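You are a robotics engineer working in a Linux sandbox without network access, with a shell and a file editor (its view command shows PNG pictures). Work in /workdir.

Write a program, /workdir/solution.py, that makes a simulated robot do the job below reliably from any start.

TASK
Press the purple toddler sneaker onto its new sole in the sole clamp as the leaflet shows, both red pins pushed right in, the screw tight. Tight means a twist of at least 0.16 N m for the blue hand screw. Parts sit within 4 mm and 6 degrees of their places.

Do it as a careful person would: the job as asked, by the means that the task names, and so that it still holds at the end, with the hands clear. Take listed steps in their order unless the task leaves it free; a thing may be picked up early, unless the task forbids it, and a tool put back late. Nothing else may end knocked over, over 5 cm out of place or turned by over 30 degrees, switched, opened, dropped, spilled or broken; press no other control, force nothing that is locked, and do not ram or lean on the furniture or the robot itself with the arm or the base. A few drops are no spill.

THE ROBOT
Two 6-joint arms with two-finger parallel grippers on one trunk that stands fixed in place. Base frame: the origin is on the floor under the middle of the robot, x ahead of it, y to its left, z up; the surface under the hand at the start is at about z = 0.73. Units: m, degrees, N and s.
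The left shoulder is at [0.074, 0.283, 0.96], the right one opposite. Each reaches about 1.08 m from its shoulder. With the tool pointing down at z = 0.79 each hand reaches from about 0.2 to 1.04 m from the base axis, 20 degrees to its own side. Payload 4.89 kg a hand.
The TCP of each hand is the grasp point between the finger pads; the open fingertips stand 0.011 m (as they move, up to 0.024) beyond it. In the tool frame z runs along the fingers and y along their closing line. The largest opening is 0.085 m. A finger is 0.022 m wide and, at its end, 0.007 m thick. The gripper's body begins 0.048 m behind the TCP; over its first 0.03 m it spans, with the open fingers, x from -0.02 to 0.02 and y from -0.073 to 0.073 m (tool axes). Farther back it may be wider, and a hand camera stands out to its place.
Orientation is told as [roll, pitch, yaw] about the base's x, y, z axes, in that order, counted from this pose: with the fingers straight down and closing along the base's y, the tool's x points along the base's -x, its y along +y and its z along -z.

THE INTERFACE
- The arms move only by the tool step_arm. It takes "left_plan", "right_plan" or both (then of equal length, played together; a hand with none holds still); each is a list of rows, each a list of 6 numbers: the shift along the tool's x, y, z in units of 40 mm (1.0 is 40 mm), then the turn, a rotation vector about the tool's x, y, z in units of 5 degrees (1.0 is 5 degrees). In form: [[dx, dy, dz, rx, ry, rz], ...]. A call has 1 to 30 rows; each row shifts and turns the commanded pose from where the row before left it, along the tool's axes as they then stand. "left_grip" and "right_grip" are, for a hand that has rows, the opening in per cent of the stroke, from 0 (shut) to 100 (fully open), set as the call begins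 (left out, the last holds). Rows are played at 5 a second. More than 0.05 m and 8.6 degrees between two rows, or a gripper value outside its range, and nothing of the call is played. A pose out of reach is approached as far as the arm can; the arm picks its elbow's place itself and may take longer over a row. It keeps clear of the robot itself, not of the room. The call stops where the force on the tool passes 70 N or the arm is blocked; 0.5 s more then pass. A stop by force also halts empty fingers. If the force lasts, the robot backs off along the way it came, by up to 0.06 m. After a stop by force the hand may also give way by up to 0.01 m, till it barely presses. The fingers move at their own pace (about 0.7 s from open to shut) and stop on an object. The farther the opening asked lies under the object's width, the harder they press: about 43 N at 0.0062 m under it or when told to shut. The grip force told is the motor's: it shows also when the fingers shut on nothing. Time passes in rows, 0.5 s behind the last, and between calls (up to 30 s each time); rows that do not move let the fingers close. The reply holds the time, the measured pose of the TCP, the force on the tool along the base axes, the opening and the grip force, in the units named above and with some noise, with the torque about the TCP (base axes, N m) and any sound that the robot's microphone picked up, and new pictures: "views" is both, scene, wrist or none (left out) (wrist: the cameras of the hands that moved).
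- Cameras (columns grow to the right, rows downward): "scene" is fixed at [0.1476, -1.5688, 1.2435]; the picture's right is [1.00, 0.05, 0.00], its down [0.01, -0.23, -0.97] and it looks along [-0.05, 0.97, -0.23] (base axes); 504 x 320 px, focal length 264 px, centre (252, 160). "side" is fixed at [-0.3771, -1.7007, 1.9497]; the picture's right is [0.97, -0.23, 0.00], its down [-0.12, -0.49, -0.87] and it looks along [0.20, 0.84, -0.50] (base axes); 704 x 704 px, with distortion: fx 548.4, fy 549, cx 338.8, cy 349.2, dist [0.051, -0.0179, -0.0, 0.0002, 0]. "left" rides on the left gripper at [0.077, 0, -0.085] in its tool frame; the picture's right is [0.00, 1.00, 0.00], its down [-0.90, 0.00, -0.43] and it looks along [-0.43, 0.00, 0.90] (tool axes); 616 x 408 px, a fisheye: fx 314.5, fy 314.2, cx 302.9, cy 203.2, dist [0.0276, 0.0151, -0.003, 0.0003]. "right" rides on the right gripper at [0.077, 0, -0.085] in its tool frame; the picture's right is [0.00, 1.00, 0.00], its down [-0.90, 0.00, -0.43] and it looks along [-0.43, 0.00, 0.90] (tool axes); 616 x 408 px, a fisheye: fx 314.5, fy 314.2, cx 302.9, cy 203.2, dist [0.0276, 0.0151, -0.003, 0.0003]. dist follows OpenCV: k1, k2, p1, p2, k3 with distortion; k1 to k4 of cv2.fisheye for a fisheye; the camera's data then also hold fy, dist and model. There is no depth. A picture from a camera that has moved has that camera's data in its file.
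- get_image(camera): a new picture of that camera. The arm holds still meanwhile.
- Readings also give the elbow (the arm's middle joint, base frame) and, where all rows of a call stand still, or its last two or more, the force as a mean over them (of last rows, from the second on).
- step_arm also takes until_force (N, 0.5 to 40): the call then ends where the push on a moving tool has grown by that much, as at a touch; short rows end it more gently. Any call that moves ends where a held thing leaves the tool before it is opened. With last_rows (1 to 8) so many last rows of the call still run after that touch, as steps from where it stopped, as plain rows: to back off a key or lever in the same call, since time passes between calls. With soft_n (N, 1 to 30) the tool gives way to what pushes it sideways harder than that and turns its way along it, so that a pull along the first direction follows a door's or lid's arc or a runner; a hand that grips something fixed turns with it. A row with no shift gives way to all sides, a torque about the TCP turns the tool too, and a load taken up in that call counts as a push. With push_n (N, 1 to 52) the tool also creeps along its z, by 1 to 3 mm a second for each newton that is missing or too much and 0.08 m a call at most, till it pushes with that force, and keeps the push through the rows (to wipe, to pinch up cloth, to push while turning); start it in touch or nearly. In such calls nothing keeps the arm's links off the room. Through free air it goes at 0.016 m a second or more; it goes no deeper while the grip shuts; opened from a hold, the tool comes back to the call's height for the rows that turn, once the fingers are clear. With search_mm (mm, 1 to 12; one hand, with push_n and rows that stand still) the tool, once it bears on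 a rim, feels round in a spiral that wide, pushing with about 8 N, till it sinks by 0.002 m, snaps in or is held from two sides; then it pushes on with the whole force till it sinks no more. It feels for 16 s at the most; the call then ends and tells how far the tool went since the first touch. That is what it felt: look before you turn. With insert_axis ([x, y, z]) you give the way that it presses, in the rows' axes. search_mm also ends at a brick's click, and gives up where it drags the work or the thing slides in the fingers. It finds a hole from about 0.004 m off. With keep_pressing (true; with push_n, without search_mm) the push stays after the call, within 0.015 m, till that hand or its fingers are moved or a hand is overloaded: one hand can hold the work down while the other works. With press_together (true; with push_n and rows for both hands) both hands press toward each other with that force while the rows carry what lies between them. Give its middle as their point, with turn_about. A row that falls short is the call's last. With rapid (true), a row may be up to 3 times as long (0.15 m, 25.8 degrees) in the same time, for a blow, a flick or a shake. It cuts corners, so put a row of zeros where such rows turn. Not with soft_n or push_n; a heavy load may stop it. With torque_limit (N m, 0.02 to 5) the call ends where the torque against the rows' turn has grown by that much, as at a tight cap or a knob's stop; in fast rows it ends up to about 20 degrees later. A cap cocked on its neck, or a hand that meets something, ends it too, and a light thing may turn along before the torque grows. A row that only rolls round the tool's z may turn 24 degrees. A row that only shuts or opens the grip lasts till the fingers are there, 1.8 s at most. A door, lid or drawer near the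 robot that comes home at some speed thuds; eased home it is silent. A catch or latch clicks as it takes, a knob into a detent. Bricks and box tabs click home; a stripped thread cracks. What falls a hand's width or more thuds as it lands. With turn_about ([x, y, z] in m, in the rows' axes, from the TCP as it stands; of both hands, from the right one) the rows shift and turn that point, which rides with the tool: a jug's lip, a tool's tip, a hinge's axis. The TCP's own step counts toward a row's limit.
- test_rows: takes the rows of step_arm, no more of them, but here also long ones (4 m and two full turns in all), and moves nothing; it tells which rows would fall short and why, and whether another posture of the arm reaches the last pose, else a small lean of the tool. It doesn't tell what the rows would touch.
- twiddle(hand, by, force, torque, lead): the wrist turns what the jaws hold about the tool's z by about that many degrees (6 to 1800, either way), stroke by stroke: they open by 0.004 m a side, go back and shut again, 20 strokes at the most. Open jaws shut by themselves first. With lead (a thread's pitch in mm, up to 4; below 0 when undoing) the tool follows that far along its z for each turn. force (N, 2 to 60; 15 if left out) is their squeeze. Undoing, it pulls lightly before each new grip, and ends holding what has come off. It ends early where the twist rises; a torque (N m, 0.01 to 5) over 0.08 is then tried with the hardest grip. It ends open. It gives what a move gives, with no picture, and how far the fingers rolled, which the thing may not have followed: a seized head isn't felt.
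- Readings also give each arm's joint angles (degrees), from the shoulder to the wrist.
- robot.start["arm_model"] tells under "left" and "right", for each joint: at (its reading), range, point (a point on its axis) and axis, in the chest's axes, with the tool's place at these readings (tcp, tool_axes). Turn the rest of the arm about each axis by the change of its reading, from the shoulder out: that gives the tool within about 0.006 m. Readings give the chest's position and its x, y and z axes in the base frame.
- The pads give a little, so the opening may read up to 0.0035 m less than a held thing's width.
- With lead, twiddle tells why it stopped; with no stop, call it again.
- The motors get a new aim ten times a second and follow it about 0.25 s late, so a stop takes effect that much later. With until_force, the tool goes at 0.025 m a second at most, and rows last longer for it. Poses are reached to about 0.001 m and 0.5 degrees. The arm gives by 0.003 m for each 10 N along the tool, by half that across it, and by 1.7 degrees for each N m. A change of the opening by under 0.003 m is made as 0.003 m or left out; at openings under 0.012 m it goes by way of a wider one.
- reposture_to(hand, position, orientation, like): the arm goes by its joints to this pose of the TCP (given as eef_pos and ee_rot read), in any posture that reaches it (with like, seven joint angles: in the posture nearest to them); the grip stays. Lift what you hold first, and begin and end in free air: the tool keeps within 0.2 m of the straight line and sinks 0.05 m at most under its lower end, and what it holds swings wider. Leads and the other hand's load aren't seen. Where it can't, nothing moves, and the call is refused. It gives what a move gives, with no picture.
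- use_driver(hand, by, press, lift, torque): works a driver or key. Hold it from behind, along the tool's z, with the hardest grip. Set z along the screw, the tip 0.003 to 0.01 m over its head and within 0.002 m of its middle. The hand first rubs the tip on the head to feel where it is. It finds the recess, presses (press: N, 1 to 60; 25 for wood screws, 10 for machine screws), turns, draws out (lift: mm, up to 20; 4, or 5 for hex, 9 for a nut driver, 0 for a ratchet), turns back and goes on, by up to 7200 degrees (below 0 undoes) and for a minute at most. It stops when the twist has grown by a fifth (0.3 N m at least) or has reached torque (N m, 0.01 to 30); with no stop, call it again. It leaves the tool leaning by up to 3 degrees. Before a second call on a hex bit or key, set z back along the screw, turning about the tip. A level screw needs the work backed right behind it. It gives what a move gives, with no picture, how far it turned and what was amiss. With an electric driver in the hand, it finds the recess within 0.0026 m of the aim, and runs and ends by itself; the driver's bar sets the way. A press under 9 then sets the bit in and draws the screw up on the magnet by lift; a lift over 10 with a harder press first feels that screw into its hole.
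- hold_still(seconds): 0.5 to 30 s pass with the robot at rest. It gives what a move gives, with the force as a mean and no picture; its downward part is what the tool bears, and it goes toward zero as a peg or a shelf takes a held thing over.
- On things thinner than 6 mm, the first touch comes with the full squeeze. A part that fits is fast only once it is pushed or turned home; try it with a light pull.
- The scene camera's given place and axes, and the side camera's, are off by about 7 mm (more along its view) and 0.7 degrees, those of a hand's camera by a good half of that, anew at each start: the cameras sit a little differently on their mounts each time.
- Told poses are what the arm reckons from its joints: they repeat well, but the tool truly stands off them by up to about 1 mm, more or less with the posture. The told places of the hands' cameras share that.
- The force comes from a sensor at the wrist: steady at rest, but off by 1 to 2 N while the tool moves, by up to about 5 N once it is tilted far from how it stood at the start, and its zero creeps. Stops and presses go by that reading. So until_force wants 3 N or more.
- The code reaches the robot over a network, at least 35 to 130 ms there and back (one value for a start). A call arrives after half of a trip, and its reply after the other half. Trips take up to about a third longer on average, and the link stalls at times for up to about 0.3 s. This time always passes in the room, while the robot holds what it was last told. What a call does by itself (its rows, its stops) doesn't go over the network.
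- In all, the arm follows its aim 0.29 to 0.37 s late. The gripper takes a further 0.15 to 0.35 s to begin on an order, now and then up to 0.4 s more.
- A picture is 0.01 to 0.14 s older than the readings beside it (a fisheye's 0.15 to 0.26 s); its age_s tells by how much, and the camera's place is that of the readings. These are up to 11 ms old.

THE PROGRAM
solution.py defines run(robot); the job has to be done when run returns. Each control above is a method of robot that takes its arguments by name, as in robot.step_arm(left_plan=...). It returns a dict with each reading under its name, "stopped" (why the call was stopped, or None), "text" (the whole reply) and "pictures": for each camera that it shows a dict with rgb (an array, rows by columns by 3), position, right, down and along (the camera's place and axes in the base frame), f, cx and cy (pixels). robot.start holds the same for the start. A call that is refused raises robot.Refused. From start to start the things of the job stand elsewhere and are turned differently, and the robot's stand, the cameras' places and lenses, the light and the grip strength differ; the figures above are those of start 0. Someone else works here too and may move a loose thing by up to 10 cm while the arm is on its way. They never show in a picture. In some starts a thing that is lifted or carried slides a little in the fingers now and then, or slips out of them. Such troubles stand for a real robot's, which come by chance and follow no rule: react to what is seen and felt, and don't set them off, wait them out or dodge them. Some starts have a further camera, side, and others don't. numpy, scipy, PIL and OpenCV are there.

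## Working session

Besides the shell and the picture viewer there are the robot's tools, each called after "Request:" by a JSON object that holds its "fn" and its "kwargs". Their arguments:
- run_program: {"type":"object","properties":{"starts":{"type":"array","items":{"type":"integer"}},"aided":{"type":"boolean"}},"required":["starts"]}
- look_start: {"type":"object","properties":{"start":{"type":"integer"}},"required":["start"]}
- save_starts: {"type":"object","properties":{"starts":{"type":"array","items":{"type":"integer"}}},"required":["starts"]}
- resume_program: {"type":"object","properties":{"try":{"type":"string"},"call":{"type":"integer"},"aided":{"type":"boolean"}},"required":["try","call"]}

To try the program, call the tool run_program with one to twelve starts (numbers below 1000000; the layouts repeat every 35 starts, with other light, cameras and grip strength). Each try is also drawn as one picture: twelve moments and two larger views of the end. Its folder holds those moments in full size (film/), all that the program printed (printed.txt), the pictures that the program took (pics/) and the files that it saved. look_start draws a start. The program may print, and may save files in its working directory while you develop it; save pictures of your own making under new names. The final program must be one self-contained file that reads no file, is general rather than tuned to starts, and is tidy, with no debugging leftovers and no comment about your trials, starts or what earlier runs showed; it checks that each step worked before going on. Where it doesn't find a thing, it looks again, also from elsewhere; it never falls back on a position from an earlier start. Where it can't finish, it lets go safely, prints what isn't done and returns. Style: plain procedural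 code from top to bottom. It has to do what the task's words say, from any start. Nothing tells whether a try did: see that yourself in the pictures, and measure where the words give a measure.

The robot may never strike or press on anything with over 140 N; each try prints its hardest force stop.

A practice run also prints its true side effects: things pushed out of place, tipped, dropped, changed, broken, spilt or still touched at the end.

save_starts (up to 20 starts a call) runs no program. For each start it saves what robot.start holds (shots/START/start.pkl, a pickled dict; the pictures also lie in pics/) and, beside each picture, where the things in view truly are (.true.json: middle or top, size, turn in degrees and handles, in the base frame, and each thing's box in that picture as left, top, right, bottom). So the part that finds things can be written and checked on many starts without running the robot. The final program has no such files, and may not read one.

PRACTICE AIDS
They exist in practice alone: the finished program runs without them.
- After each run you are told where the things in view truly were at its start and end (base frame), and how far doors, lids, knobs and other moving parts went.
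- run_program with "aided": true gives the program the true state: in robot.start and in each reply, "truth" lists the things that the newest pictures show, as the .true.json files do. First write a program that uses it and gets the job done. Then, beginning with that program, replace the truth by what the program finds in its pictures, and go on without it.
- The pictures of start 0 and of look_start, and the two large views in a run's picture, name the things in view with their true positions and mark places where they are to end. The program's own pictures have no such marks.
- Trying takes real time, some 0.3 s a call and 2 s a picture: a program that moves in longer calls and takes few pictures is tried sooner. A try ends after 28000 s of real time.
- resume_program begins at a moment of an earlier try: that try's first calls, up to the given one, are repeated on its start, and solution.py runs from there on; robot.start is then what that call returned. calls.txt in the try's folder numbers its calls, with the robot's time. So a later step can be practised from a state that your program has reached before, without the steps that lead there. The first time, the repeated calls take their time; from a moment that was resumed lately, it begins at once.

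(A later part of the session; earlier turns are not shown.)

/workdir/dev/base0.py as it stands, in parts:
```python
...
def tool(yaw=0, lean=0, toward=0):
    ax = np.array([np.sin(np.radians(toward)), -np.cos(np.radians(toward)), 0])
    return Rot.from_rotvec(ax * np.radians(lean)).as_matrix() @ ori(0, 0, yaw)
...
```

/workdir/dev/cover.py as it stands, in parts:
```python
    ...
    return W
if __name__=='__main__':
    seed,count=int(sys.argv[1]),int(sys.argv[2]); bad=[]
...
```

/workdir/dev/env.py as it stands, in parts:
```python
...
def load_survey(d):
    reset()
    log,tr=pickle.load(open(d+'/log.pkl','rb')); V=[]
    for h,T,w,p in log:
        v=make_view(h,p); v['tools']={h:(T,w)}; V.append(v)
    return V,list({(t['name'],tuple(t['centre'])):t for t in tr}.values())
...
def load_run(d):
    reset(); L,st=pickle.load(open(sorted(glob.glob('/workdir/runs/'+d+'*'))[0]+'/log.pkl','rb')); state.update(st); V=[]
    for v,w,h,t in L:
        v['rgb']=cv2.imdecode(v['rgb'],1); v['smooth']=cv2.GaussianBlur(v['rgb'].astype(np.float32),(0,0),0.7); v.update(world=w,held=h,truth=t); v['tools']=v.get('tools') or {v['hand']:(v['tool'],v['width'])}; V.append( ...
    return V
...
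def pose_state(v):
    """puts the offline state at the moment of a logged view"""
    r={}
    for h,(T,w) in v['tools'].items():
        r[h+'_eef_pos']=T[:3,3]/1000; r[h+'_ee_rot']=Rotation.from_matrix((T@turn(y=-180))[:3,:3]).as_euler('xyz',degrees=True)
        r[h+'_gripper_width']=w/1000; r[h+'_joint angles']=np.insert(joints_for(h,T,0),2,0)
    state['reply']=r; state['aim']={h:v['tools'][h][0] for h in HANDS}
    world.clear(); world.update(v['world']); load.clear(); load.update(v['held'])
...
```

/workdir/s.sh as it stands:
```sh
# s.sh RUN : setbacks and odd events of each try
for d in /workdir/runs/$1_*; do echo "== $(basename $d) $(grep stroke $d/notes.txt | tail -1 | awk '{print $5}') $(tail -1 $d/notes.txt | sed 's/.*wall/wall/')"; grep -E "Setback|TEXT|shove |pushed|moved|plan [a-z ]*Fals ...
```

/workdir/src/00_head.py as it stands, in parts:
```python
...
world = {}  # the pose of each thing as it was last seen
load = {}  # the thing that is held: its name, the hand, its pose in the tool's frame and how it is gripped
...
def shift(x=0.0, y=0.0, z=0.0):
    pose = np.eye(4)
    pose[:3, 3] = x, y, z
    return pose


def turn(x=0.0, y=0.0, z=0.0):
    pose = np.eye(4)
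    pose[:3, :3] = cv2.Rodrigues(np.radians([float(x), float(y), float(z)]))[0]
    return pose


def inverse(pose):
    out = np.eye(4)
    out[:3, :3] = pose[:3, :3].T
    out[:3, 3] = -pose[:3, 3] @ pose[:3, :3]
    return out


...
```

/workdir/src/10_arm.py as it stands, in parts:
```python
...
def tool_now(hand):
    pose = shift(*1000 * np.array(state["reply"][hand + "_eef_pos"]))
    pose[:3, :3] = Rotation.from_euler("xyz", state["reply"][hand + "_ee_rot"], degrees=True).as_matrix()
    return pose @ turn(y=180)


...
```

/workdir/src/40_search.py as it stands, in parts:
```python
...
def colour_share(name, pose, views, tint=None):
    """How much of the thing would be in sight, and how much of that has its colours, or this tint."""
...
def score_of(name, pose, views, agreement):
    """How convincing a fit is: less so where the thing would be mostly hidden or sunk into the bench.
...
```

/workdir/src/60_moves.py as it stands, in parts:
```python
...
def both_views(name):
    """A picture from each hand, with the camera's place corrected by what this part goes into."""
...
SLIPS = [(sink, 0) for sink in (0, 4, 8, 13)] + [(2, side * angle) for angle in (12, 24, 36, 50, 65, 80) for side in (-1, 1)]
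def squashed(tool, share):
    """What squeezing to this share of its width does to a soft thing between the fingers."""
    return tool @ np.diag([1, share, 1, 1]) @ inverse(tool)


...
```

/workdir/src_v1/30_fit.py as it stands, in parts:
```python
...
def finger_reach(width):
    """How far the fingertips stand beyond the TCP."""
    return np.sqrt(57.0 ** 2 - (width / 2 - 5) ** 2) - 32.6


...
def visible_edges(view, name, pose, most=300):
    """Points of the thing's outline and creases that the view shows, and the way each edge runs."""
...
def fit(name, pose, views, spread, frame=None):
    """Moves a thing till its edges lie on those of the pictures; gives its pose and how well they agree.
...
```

```bash
cd /workdir; sh s.sh 032; for s in 41 111; do grep -A8 "SNAP screw" runs/032_start$s/notes.txt | cut -c1-140; done; for d in runs/032_*; do echo $(basename $d) $(grep -c seated $d/notes.txt); done | tr '\n' ' '
```

```text
== 032_start110 0.27 wall 1494 cpu 190
[c38 v15] !: the fingers did not get round the pad 
[c116 v43] TEXT STOP stopped in row 25 (right hand): the held thing left the tool
[c116 v43] !: stopped in row 25 (right hand): the held thing left the tool
== 032_start111 0.26 wall 1530 cpu 208
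[c246 v90] plan screw False False 22.66 12.00 [ 0.41 0.43 -0.81] [-0. 0.54 -0.84]
== 032_start41 0.26 wall 1529 cpu 207
[c242 v90] plan screw False False 22.60 12.00 [ 0.41 0.43 -0.81] [ 0. 0.54 -0.84]
== 032_start78 0.26 wall 1340 cpu 147
== 032_start79 0.26 wall 1700 cpu 224
[c41 v16] TEXT STOP stopped in row 6 (left hand): the held thing left the tool
[c41 v16] !: stopped in row 6 (left hand): the held thing left the tool
[c92 v38] !: the pad has shifted too far in the fingers 
[c146 v53] !: the sole is no longer where it was 
[c230 v81] TEXT STOP stopped in row 6 (right hand): the held thing left the tool
[c230 v81] !: stopped in row 6 (right hand): the held thing left the tool
== 032_start80 0.30 wall 1451 cpu 168
[c249 v92] !: the fingers did not get round the screw 
== 032_start81 0.28 wall 1856 cpu 290
[c101 v38] TEXT STOP stopped in row 11 (right hand): the held thing left the tool
[c101 v38] !: stopped in row 11 (right hand): the held thing left the tool
[c129 v44] TEXT STOP stopped in row 12 (right hand): the held thing left the tool
[c129 v44] !: stopped in row 12 (right hand): the held thing left the tool
[c152 v50] TEXT STOP stopped in row 4 (right hand): the held thing left the tool
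[c152 v50] !: stopped in row 4 (right hand): the held thing left the tool
[c299 v104] TEXT STOP stopped in row 6 (left hand): the held thing left the tool
[c299 v104] !: stopped in row 6 (left hand): the held thing left the tool
== 032_start82 0.27 wall 1450 cpu 151
== 032_start83 0.26 wall 1584 cpu 214
[c168 v64] TEXT STOP stopped in row 6 (right hand): the held thing left the tool
[c168 v64] !: stopped in row 6 (right hand): the held thing left the tool
[c190 v70] TEXT STOP stopped in row 2 (right hand): the held thing left the tool
[c190 v70] !: stopped in row 2 (right hand): the held thing left the tool
== 032_start84 0.27 wall 1445 cpu 163
[c246 v92] !: the fingers did not get round the screw 
== 032_start85 0.26 wall 1353 cpu 141
== 032_start86 0.26 wall 1394 cpu 162
[c278 v105] !: the screw has shifted too far in the fingers 
[c242 v90] SNAP screw wall 1059 cpu 134
[c242 v90] plan screw False False 22.60 12.00 [ 0.41  0.43 -0.81] [ 0.    0.54 -0.84]
[c248 v91] pick screw right 0.35 [-0.07 -0.2  -0.55 -0.15 -0.    0.02] 0.35 []
[c251 v92]   between 0.24 None [-1.96  0.38 -1.15]
[c252 v92]   shut 11 11.20 25.40 [-2.05  0.42 -1.09]
[c253 v93]   load 0.11 1.00 [-0.74  0.27 -0.24 -0.01 -0.73 -0.01] 11.20
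[c269 v96] find screw 0.43 [719.06 -17.67 738.95 -74.52 -74.33 -65.93] []
[c269 v96] plan screw True False 3.44 12.00 [-0.  -0.6 -0.8] [ 0.    0.87 -0.5 ]
[c273 v97] pick screw right 0.39 [ 0.07 -0.13  0.55  0.05  0.   -0.01] 0.40 []
[c246 v90] SNAP screw wall 1064 cpu 135
[c246 v90] plan screw False False 22.66 12.00 [ 0.41  0.43 -0.81] [-0.    0.54 -0.84]
[c252 v91] pick screw right 0.39 [ 0.09  0.04  0.74 -0.12  0.    0.02] 0.39 []
[c255 v92]   between 0.21 None [-0.56  1.54  0.91]
[c256 v92]   shut 11 11.20 44.10 [-0.72  1.41  1.09]
[c257 v93]   load 0.12 1.00 [ 0.01 -0.03  0.16 -0.19 -0.23  0.11] 11.20
[c272 v96] find screw 0.43 [720.67 -17.59 738.37 -74.7  -74.21 -66.09] []
[c272 v96] plan screw True False 3.44 12.00 [-0.  -0.6 -0.8] [-0.    0.87 -0.5 ]
[c276 v97] pick screw right 0.41 [-0.03 -0.21 -0.26  0.03 -0.   -0.  ] 0.41 []
032_start110 8 032_start111 8 032_start41 8 032_start78 8 032_start79 11 032_start80 8 032_start81 9 032_start82 16 032_start83 11 032_start84 8 032_start85 8 032_start86 9 
```

```bash
cd /workdir && for s in 82 83 79 86; do echo == $s; grep -E "plan|seated|down|after|PRINT" runs/032_start$s/notes.txt | sed 's/array//g; s/  */ /g' | awk '/plan/{if(n>1)printf "%s",b; b="";n=0} /seated/{n++} {b=b substr($0,1,110) "\n"} END{if(n>1)printf "%s",b}'; done; for s in 110 80 84; do echo == $s; grep -B3 -A1 "did not get round" runs/032_start$s/notes.txt | sed 's/  */ /g'| cut -c1-120; done
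```

```text
== 82
[c206 v79] plan second pin True False 1.56 12.00 [ 0. -0. -1.] [-0. -0. -1.]
[c231 v86] down True [-0.6 -0.02 -0.48] [-0.2 -0.3 -1.7]
[c233 v88] seated [ -7.36 0.55 8.35 -0.78 -51.13 0.34]
[c238 v90] down True [-48.86 -0.76 1.42] [-0.7 -0.3 -0.4]
[c240 v92] seated [-48.18 -0.41 1.93 -0.1 -0.5 -0.35]
[c245 v94] down True [-44.31 0.27 -0.51] [-0.8 -0.2 0.1]
[c247 v96] seated [-44.81 0.3 -1.17 -0. -0.4 -0.02]
[c252 v98] down True [-44.72 -0.65 -0.92] [-0.2 0.1 -2.6]
[c254 v100] seated [-45.02 0.4 -0.49 0.14 -0.19 -0.24]
[c259 v102] down True [-44.35 0.55 -0. ] [ 0. -0.9 -2.9]
[c261 v104] seated [-44.61 -0.46 -1.15 -0.16 -0.68 0.53]
[c268 v106] down True [-0.81 0.5 -0.89] [-3.5 0.2 -1.5]
[c270 v108] seated [ -7.34 -1.21 8.83 0.33 -54.71 -0.34]
[c275 v110] down True [-44.82 -0.57 0.18] [ 0.3 -0.5 -0.8]
[c277 v112] seated [-44.3 0.51 0.25 0.16 1.18 -0.38]
[c282 v114] down True [-47.56 0.5 0.73] [-0.9 -0.9 -1.2]
[c284 v116] seated [-47.91 0.35 2.67 0.05 -0.34 0.08]
[c291 v118] down True [-0.69 -0.21 1.03] [-0.6 -0.7 0.2]
[c293 v120] seated [-0.65 0.02 -1.52 0.42 0.02 -0.19]
[c298 v122] after 0.45 [ 0.18 -0.24 -1.32 0.17 -0.14 0.1 ] []
== 83
[c30 v13] plan pad True False 2.71 12.00 [ 0.02 -0.17 -0.98] [-0.01 -0.17 -0.98]
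[c51 v20] down True [-0.78 0.43 8.09] [ 3. -2.8 0.4]
[c53 v22] seated [-0.73 -0.43 8.49 0.28 0.05 0.49]
[c59 v24] down True [-0.05 -0.77 0.27] [-0.1 0.2 3. ]
[c61 v26] seated [0.65 0.23 0.29 0.72 0.16 0.42]
[c65 v28] after 0.55 [ 0.78 0.1 0.02 -0.05 -0.05 -0.82] []
[c201 v73] plan beam True False 1.76 12.00 [-0. 0.5 -0.87] [-0. 0.5 -0.87]
[c220 v80] down True [-0.29 0.03 23.61] [ 0.1 0.6 -2.9]
[c222 v82] seated [ 0.81 1.16 23.32 -0.59 -0.57 0.05]
[c227 v84] down True [ 0.54 0.27 23.59] [ 1.8 -0.4 -3. ]
[c229 v86] seated [-0.49 0.51 23.77 0.26 0.05 -0.15]
[c237 v88] down True [ 0.19 -0.35 -0.49] [ 2.1 0.1 -2.6]
[c239 v90] seated [ 0.15 0.07 0.15 0.13 -0.33 0.03]
[c244 v92] after 0.54 [ 0.17 0.32 -0.66 0.22 -0.06 -0. ] []
== 79
[c52 v19] plan pad True False 4.98 12.00 [ 0.17 0.04 -0.98] [-0.01 -0.17 -0.98]
[c73 v26] down True [-0.22 -1.1 5.09] [ 1.7 -2.2 0.8]
[c75 v28] seated [0.82 0.44 5.63 0.02 0.35 0.25]
[c80 v30] down True [ 0.24 0.34 12.67] [ 0.6 -1.2 -0.4]
[c82 v32] seated [-0.6 -0.08 13.26 -0.13 -0.07 -0.29]
[c87 v34] down True [ 0.39 -0.01 15.16] [0.4 0.5 0.2]
[c89 v36] seated [-0.15 0.23 15.84 0.57 0.04 0.04]
[c92 v38] PRINT Setback: the pad has shifted too far in the fingers wall 545 cpu 84
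== 86
[c241 v90] plan screw True False 3.51 12.00 [-0.42 0.18 -0.89] [ 0.81 -0.47 -0.34]
[c265 v97] down True [ 0.01 0.46 -0.09] [ 4.8 -3.5 1. ]
[c267 v99] seated [ 0.83 -0.67 1.03 -0.04 20.5 0.05]
[c273 v101] down True [ 0.41 0.17 -0.25] [ 4.3 -4. -1.6]
[c275 v103] seated [ 0.52 -0.6 1.17 -0.11 20.74 0.13]
[c278 v105] PRINT Setback: the screw has shifted too far in the fingers wall 1151 cpu 142
[c359 v110] after 0.41 [-0.07 -1.55 -1.32 0.54 1.2 -0.4 ] []
[c359 v110] PRINT Done: the sneaker is pressed onto its sole, both pins are in and the screw is tight. wall 13
== 110
[c30 v13] plan pad True False 0.65 12.00 [-0. 0. -1.] [ 0. 0. -1.]
[c34 v14] pick pad left 0.40 [ 0.58 0.03 0. 0. 0. -0.09] 0.41 []
[c37 v15] between 0.01 None [-0.68 0.67 4.78]
[c38 v15] PRINT Setback: the fingers did not get round the pad wall 378 cpu 56
[c46 v18] find pad 0.38 [697.83 421.44 731.14 0. 0. -47.73] []
== 80
[c239 v90] plan screw True False 3.51 12.00 [-0.4 -0.21 -0.89] [ 0.81 -0.47 -0.34]
[c245 v91] pick screw right 0.38 [ 0.1 0.68 0.81 -0.16 -0. 0.02] 0.38 []
[c248 v92] between 0.01 None [-0.2 1.64 0.42]
[c249 v92] PRINT Setback: the fingers did not get round the screw wall 1084 cpu 138
[c257 v95] find screw 0.43 [ 834.11 -368.57 738.46 -119.41 -28.94 -105.65] []
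== 84
[c236 v90] plan screw True False 7.82 12.00 [ 0.14 0.16 -0.98] [ 0.94 -0.34 0. ]
[c242 v91] pick screw right 0.31 [ 0.08 0.07 0.67 -0.23 0. 0.03] 0.31 []
[c245 v92] between 0.00 None [ 0.33 -0.88 1.05]
[c246 v92] PRINT Setback: the fingers did not get round the screw wall 1093 cpu 130
[c254 v95] find screw 0.35 [ 962.53 -392.11 738.23 86.01 -65.97 76.09] []
```

```bash
cd /workdir && cat dev/zoom.py; sed -n '/plan second pin/,/SNAP screw/p' runs/032_start82/notes.txt | sed 's/array//g; s/  */ /g' | cut -c1-100; sed -n '/plan screw/,/stroke/p' runs/032_start86/notes.txt | sed 's/array//g; s/  */ /g' | cut -c1-100; python dev/zoom.py 032_start82 "second pin" 85 86 87 88 89 90 91 92
```

```text
exec(open('/workdir/dev/env.py').read())
V=load_run(sys.argv[1]); name=sys.argv[2]; ims=[]
for i in map(int,sys.argv[3:]):
    v=V[i]; W=V[min(i+2,len(V)-1)]['world'] if 0 else v['world']; world.clear(); world.update(W)
    P=apply(W[name],shape_of(name)['cloud'])
    dots=[(visible_edges(v,n,W[n],1500)[0],(0,255,0) if n==name else (255,255,0)) for n in (name,'clamp')]
    im=crop(v,P,500,dots=dots,pad=35)
    if im is not None: cv2.putText(im,str(i),(3,14),0,0.5,(0,0,255)); ims.append(im)
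sheet(ims,'/workdir/v/a.png',1520)
[c206 v79] plan second pin True False 1.56 12.00 [ 0. -0. -1.] [-0. -0. -1.]
[c212 v80] pick second pin left 0.41 [-0.89 -0.99 0. 0. 0. -2.88] 0.41 []
[c215 v81] between 0.46 None [0.58 0.12 0. ]
[c216 v81] shut 28 28.10 25.90 [0.71 0.19 0.19]
[c217 v82] load 0.48 1.00 [ 0.34 0.11 -0.27 0.13 0.34 0.69] 28.10
[c224 v84] load 0.49 1.00 [ 0.75 0.28 -0.81 -0.04 0.65 0.06] 28.10
[c227 v86] load 0.50 1.00 [-0.24 0.05 -0.18 -0.04 0.19 0.05] 28.10
[c230 v86] friction [-6.7 1.1 -2.6] [-2.5 -0.52 -0.18]
[c231 v86] down True [-0.6 -0.02 -0.48] [-0.2 -0.3 -1.7]
[c233 v88] load 0.35 1.00 [ -6.61 0.54 8.7 -0.88 -51.51 0.22] 28.10
[c233 v88] seated [ -7.36 0.55 8.35 -0.78 -51.13 0.34]
[c236 v90] load 0.48 1.00 [ -4.19 -1.02 -10.97 0.67 52.95 -0.53] 28.10
[c238 v90] down True [-48.86 -0.76 1.42] [-0.7 -0.3 -0.4]
[c240 v92] load 0.49 1.00 [ 0.44 0.38 0.29 -0.05 0.29 -0.12] 28.10
[c240 v92] seated [-48.18 -0.41 1.93 -0.1 -0.5 -0.35]
[c243 v94] load 0.51 1.00 [ 0.23 -0.31 0.51 -0.08 0.97 0.04] 28.10
[c245 v94] down True [-44.31 0.27 -0.51] [-0.8 -0.2 0.1]
[c247 v96] load 0.50 1.00 [-0.24 0.17 -0.1 -0.03 -0.57 -0.02] 28.10
[c247 v96] seated [-44.81 0.3 -1.17 -0. -0.4 -0.02]
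[c250 v98] load 0.52 1.00 [ 0.25 -0.01 0.21 0.02 0.52 -0.03] 28.10
[c252 v98] down True [-44.72 -0.65 -0.92] [-0.2 0.1 -2.6]
[c254 v100] load 0.51 1.00 [-0.17 0. -0.43 0.02 -0.31 -0.09] 28.10
[c254 v100] seated [-45.02 0.4 -0.49 0.14 -0.19 -0.24]
[c257 v102] load 0.50 1.00 [ 0.34 0.19 0.24 -0.05 1.01 -0.21] 28.10
[c259 v102] down True [-44.35 0.55 -0. ] [ 0. -0.9 -2.9]
[c261 v104] load 0.49 1.00 [-0.31 -0.05 -0.3 -0.04 -0.5 0.09] 28.10
[c261 v104] seated [-44.61 -0.46 -1.15 -0.16 -0.68 0.53]
[c264 v106] load 0.49 1.00 [ 0.43 -0.16 0.77 0.05 0.95 0.06] 28.10
[c267 v106] friction [-6. 0.8 -1.4] [-1.61 0.4 -0.49]
[c268 v106] down True [-0.81 0.5 -0.89] [-3.5 0.2 -1.5]
[c270 v108] load 0.38 1.00 [ -6.48 -0.64 8.59 0.15 -55.08 -0.26] 28.10
[c270 v108] seated [ -7.34 -1.21 8.83 0.33 -54.71 -0.34]
[c273 v110] load 0.45 1.00 [ -5.66 0.8 -11.12 0.06 55.04 -0. ] 28.10
[c275 v110] down True [-44.82 -0.57 0.18] [ 0.3 -0.5 -0.8]
[c277 v112] load 0.46 1.00 [ 0.46 -0.19 0.81 -0.03 1.35 0.06] 28.10
[c277 v112] seated [-44.3 0.51 0.25 0.16 1.18 -0.38]
[c280 v114] load 0.48 1.00 [ 0.24 0.16 0.36 0.01 1.11 -0.05] 28.10
[c282 v114] down True [-47.56 0.5 0.73] [-0.9 -0.9 -1.2]
[c284 v116] load 0.49 1.00 [-0.31 -0.14 0.08 -0.02 -0.14 0.01] 28.10
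[c284 v116] seated [-47.91 0.35 2.67 0.05 -0.34 0.08]
[c287 v118] load 0.50 1.00 [ 0.37 0.33 0.2 0.02 0.53 -0.04] 28.10
[c290 v118] friction [-6. -0.6 0.7] [-0.99 -0.31 0.93]
[c291 v118] down True [-0.69 -0.21 1.03] [-0.6 -0.7 0.2]
[c293 v120] load 0.38 1.00 [ 0.09 0.16 -0.49 0.05 -0.16 -0.07] 28.10
[c293 v120] seated [-0.65 0.02 -1.52 0.42 0.02 -0.19]
[c298 v122] after 0.45 [ 0.18 -0.24 -1.32 0.17 -0.14 0.1 ] []
[c298 v122] SNAP screw wall 1184 cpu 137
[c241 v90] plan screw True False 3.51 12.00 [-0.42 0.18 -0.89] [ 0.81 -0.47 -0.34]
[c247 v91] pick screw right 0.48 [ 0.01 -0.16 0.1 0.15 -0. -0.02] 0.48 []
[c250 v92] between 0.43 None [-1.18 0.62 -1.83]
[c251 v92] shut 56 55.90 23.20 [-1.12 0.56 -1.77]
[c252 v93] load 0.45 1.00 [-2.09 -0.58 -1.24 0.09 -0.29 0.04] 55.90
[c259 v95] load 0.38 1.00 [-0.43 -0.09 0.21 -0.2 0.15 -0.02] 55.90
[c262 v97] load 0.43 1.00 [ 0.34 -0.26 0.37 -0.02 0.12 0.02] 55.90
[c265 v97] down True [ 0.01 0.46 -0.09] [ 4.8 -3.5 1. ]
[c267 v99] load 0.46 1.00 [ 0.59 -0.23 1.22 0.04 20.82 -0.04] 55.90
[c267 v99] seated [ 0.83 -0.67 1.03 -0.04 20.5 0.05]
[c270 v101] load 0.38 1.00 [ 0.02 0.15 -1.64 -0.03 -20.39 -0.04] 55.90
[c273 v101] down True [ 0.41 0.17 -0.25] [ 4.3 -4. -1.6]
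[c275 v103] load 0.44 1.00 [ 0.47 -0.66 1.33 -0.18 20.44 0.08] 55.90
[c275 v103] seated [ 0.52 -0.6 1.17 -0.11 20.74 0.13]
[c278 v105] load 0.38 1.00 [ 4.16 -0.35 0.05 -0.07 82.81 0.16] 55.90
[c278 v105] PRINT Setback: the screw has shifted too far in the fingers wall 1151 cpu 142
[c295 v108] find screw 0.30 [859.52 19.97 926.77 1.08 -0.43 151.8 ] []
[c303 v108] stroke 145.10 0.05 [1.1 1.7 3.8]
```

View /workdir/v/a.png

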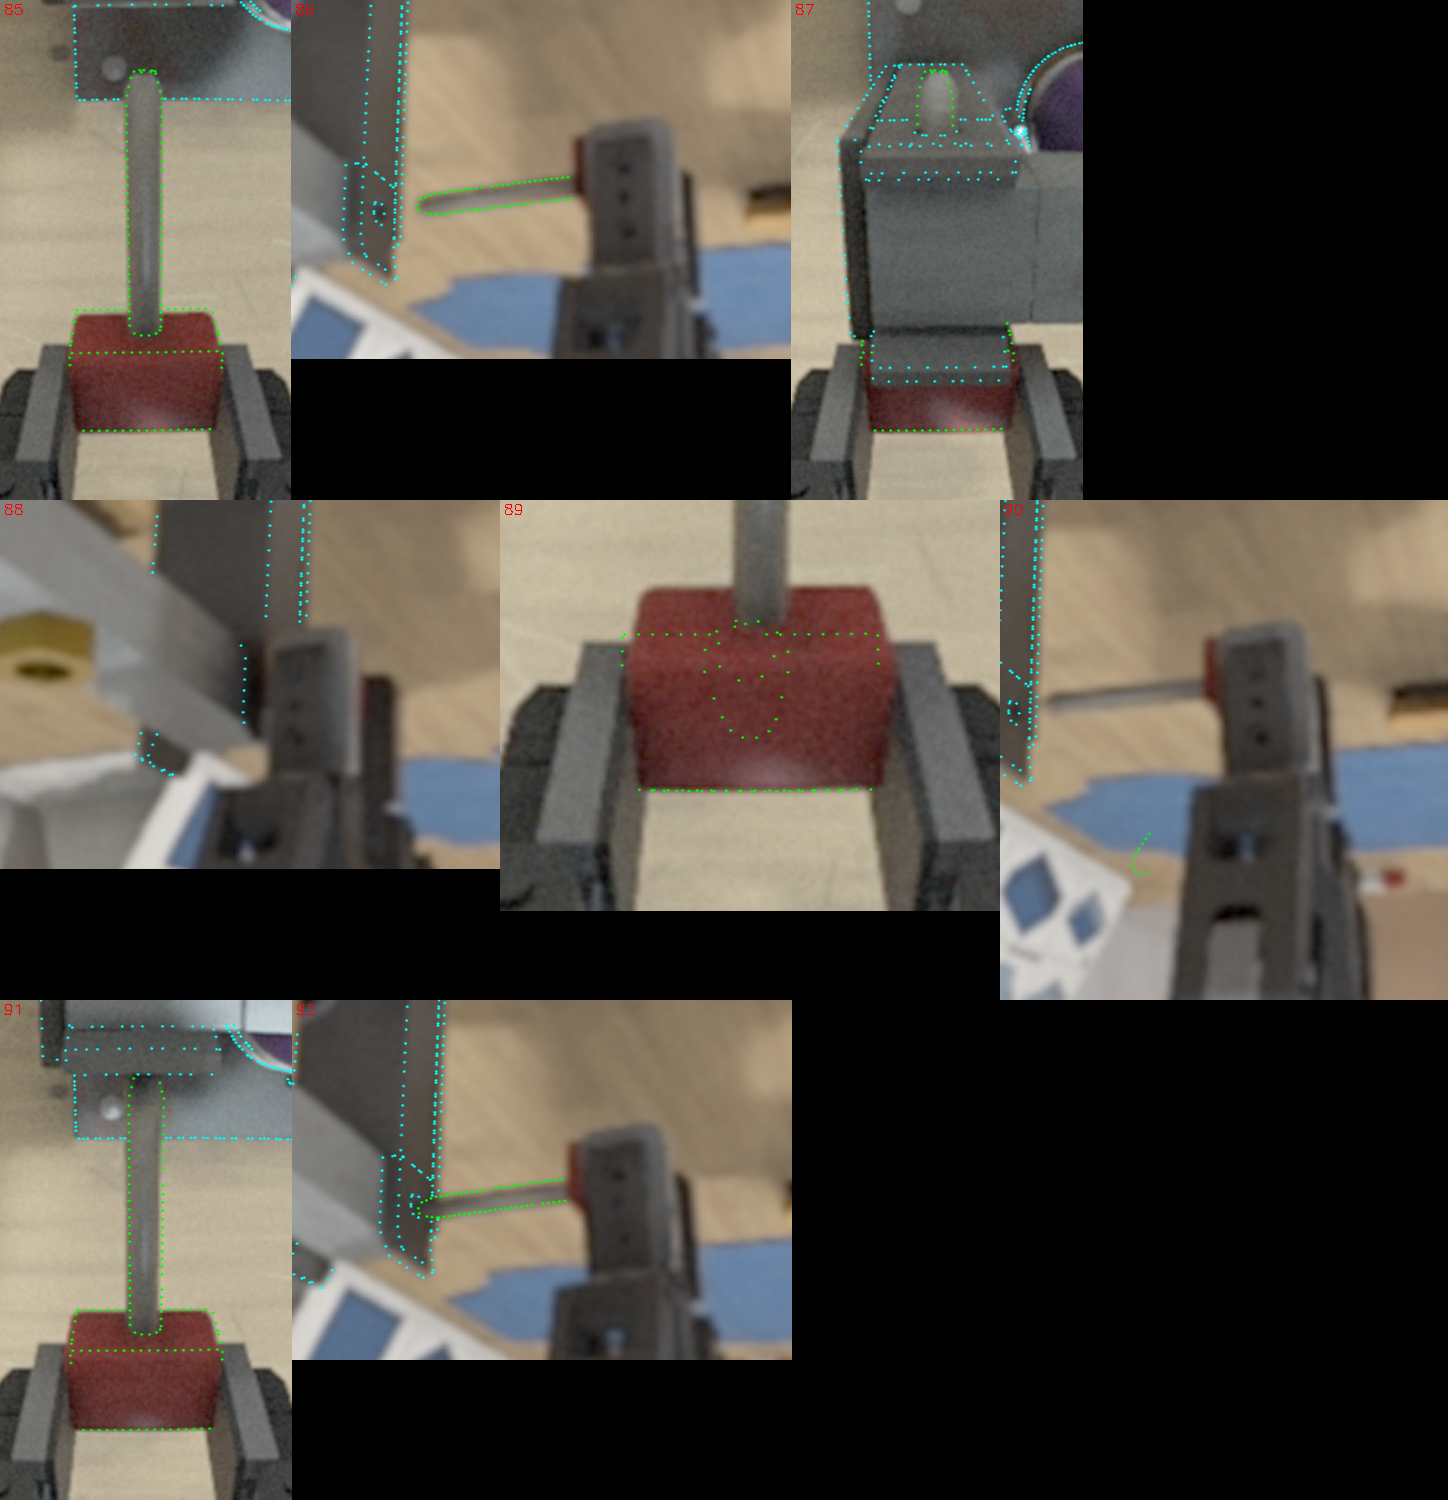

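```bash
cd /workdir && python dev/zoom.py 032_start86 "screw" 96 97 98 99 100 101 102 103 104 105; sed -n '276,296p' runs/032_start86/calls.txt | cut -c1-160
```

```text
276 756.9 s step_arm
277 757.8 s step_arm
278 758.6 s step_arm
279 761.1 s step_arm
280 764.7 s step_arm
281 769.4 s step_arm
282 776.8 s step_arm
283 782.6 s step_arm
284 785.2 s step_arm
285 787.3 s step_arm
286 788.2 s step_arm
287 794.0 s step_arm
288 794.8 s step_arm
289 800.3 s step_arm
290 801.2 s step_arm
291 805.2 s step_arm
292 806.0 s step_arm
293 806.9 s step_arm
294 810.9 s step_arm
295 811.9 s step_arm
296 830.3 s step_arm
```

View /workdir/v/a.png

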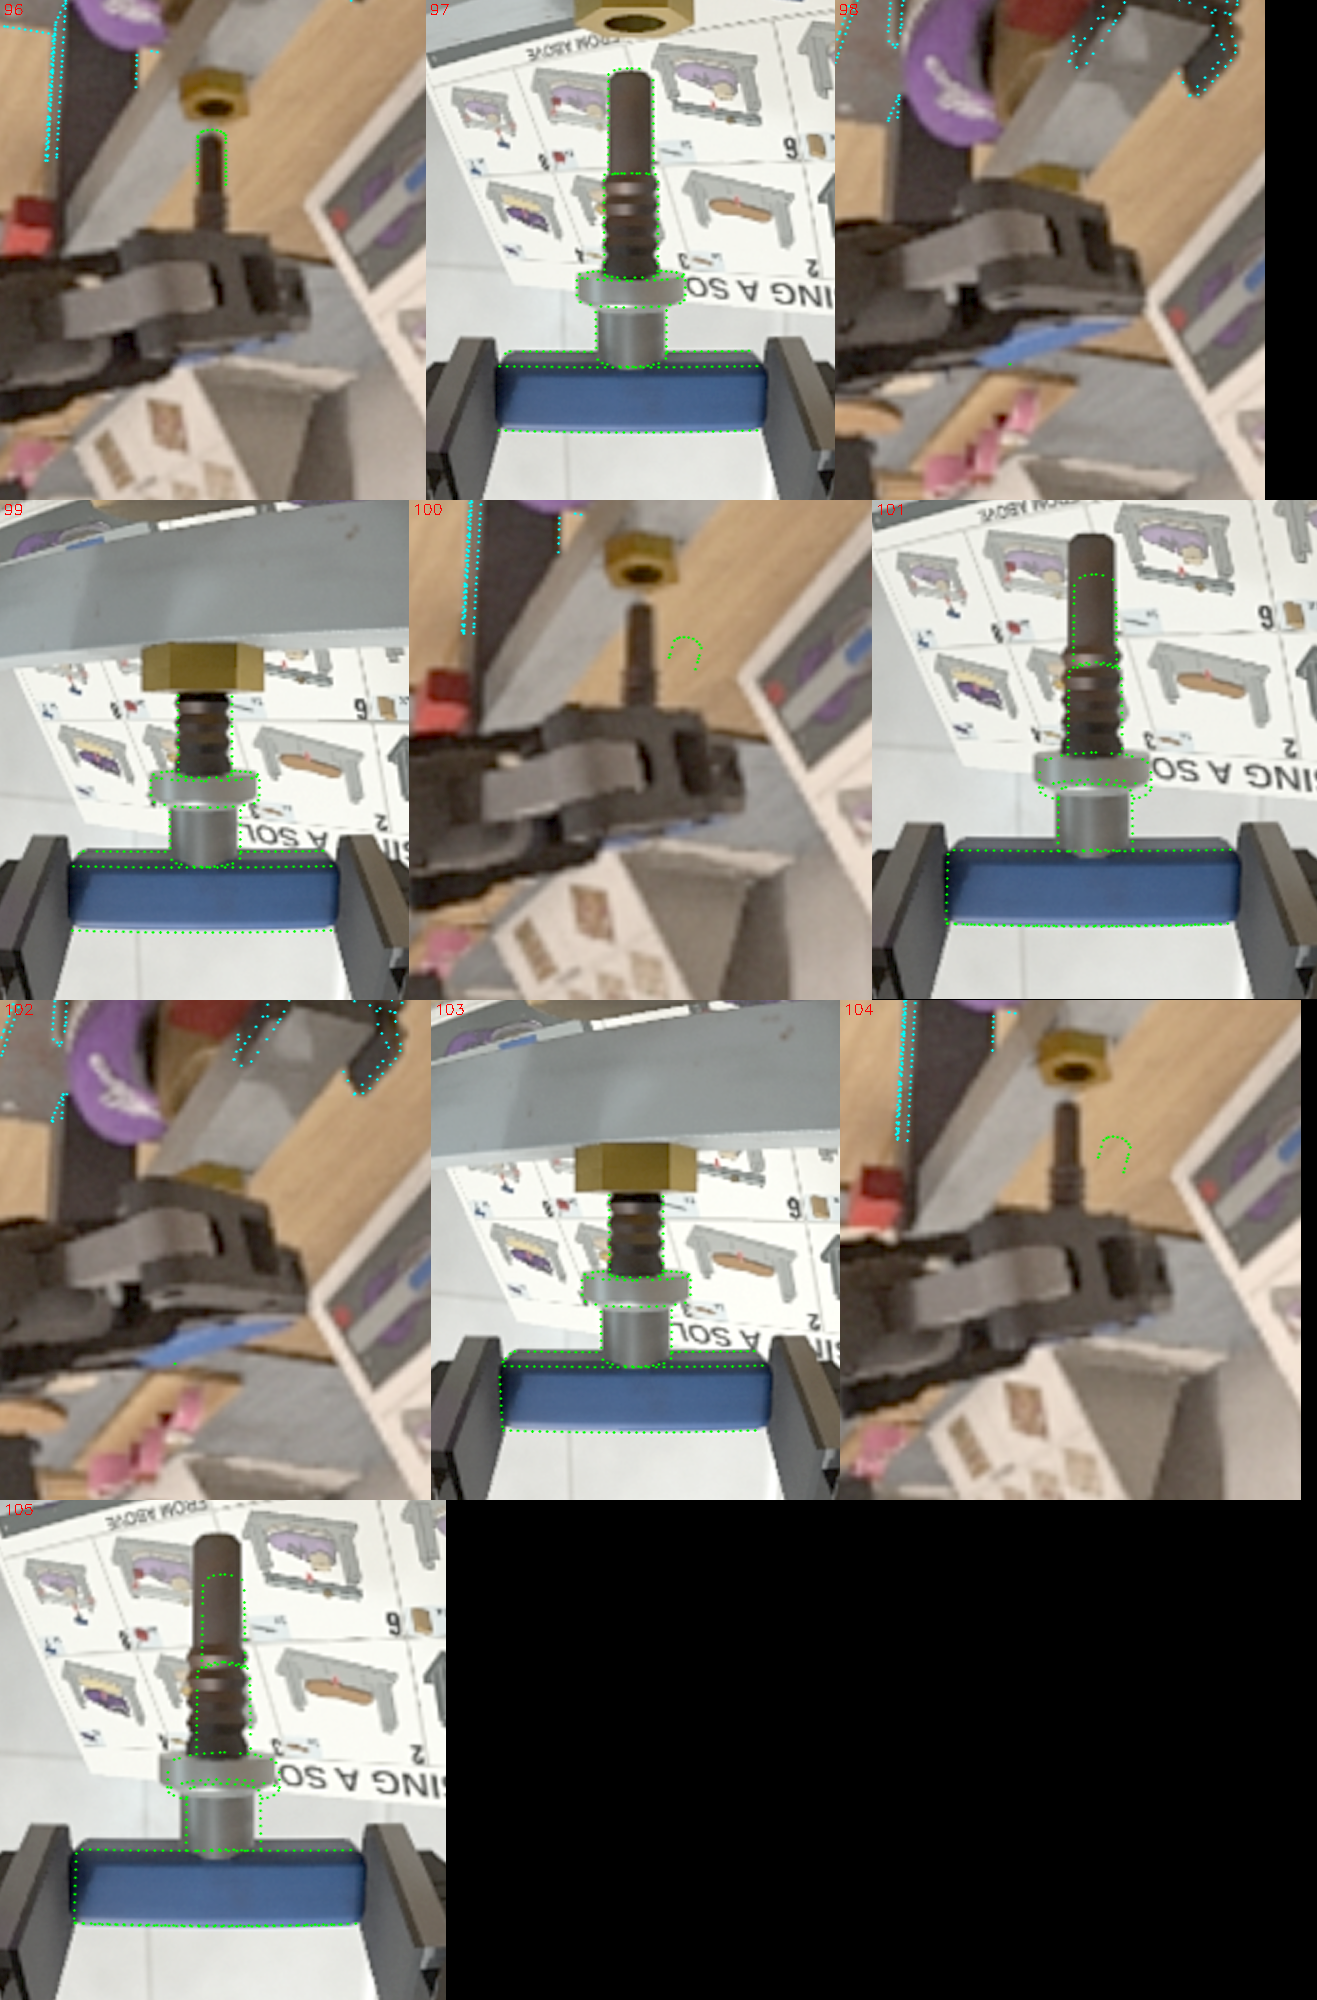

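```bash
cd /workdir && ls runs | cut -c1-3 | uniq -c | tr '\n' ' '; df -h . | tail -1; cat > dev/loads.py <<'E'
exec(open('/workdir/dev/env.py').read())
import re
os.makedirs('/workdir/loads',exist_ok=True)
def replay(V,i):
    v=V[i]; pose_state(v); name=load['name']; queue=[V[i-1],V[i]]
    globals()['look']=lambda hand: dict(queue.pop(0))
    return name,both_views(name)
if __name__=='__main__':
  runs=sorted(d for r in ('028','031','032','027','029','030') for d in glob.glob('/workdir/runs/%s_*'%r))
  for d in runs[int(sys.argv[1])::2]:
    r=os.path.basename(d)
    if not os.path.exists(d+'/log.pkl'): continue
    V=load_run(r); out=[]
    for l in open(d+'/notes.txt'):
        m=re.match(r'\[c\d+ v(\d+)\]   (load|shut|down)',l)
        if not m: continue
        i=int(m.group(1))
        if m.group(2)=='load' and prev!='shut':
            name,views=replay(V,i); tool=tool_now(load['hand']); pads=tool@shift(z=finger_reach(load['width'])-6); H=[]
            for sink,angle in SLIPS:
                g=shift(z=-sink)@pads@turn(y=angle)@inverse(pads)@world[name]
                pose,a=fit(name,squashed(tool,load['share'])@g,views,(3,1.5,3,1.5,4,2),pads)
                n=sum(len(visible_edges(v,name,pose,5000)[0]) for v in views)
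                H.append((a,*colour_share(name,pose,views),score_of(name,pose,views,a),n,squashed(tool,1/load['share'])@pose))
            out.append(dict(run=r,i=i,name=name,down=prev=='down',was=world[name].copy(),H=H,pads=pads))
        prev=m.group(2)
    pickle.dump(out,open('/workdir/loads/%s.pkl'%r,'wb'))
E
export OMP_NUM_THREADS=1 OPENBLAS_NUM_THREADS=1; (python dev/loads.py 0 & python dev/loads.py 1; wait); ls loads | wc -l
```

```text
      1 003       1 004       1 005      12 006       1 007       1 008       1 009       1 010       1 011       1 012       1 013       1 014       1 015       1 016       1 017       1 018       4 019       8 020       6 021       8 022       1 023       2 024       6 025      12 026       8 027      12 028       1 030      12 031      12 032 /dev/vda        252G   19G   63G  24% /
Still running in the background as job /tmp/bash_jobs.1000/a7ace9b594b1 (pid 11917).
```

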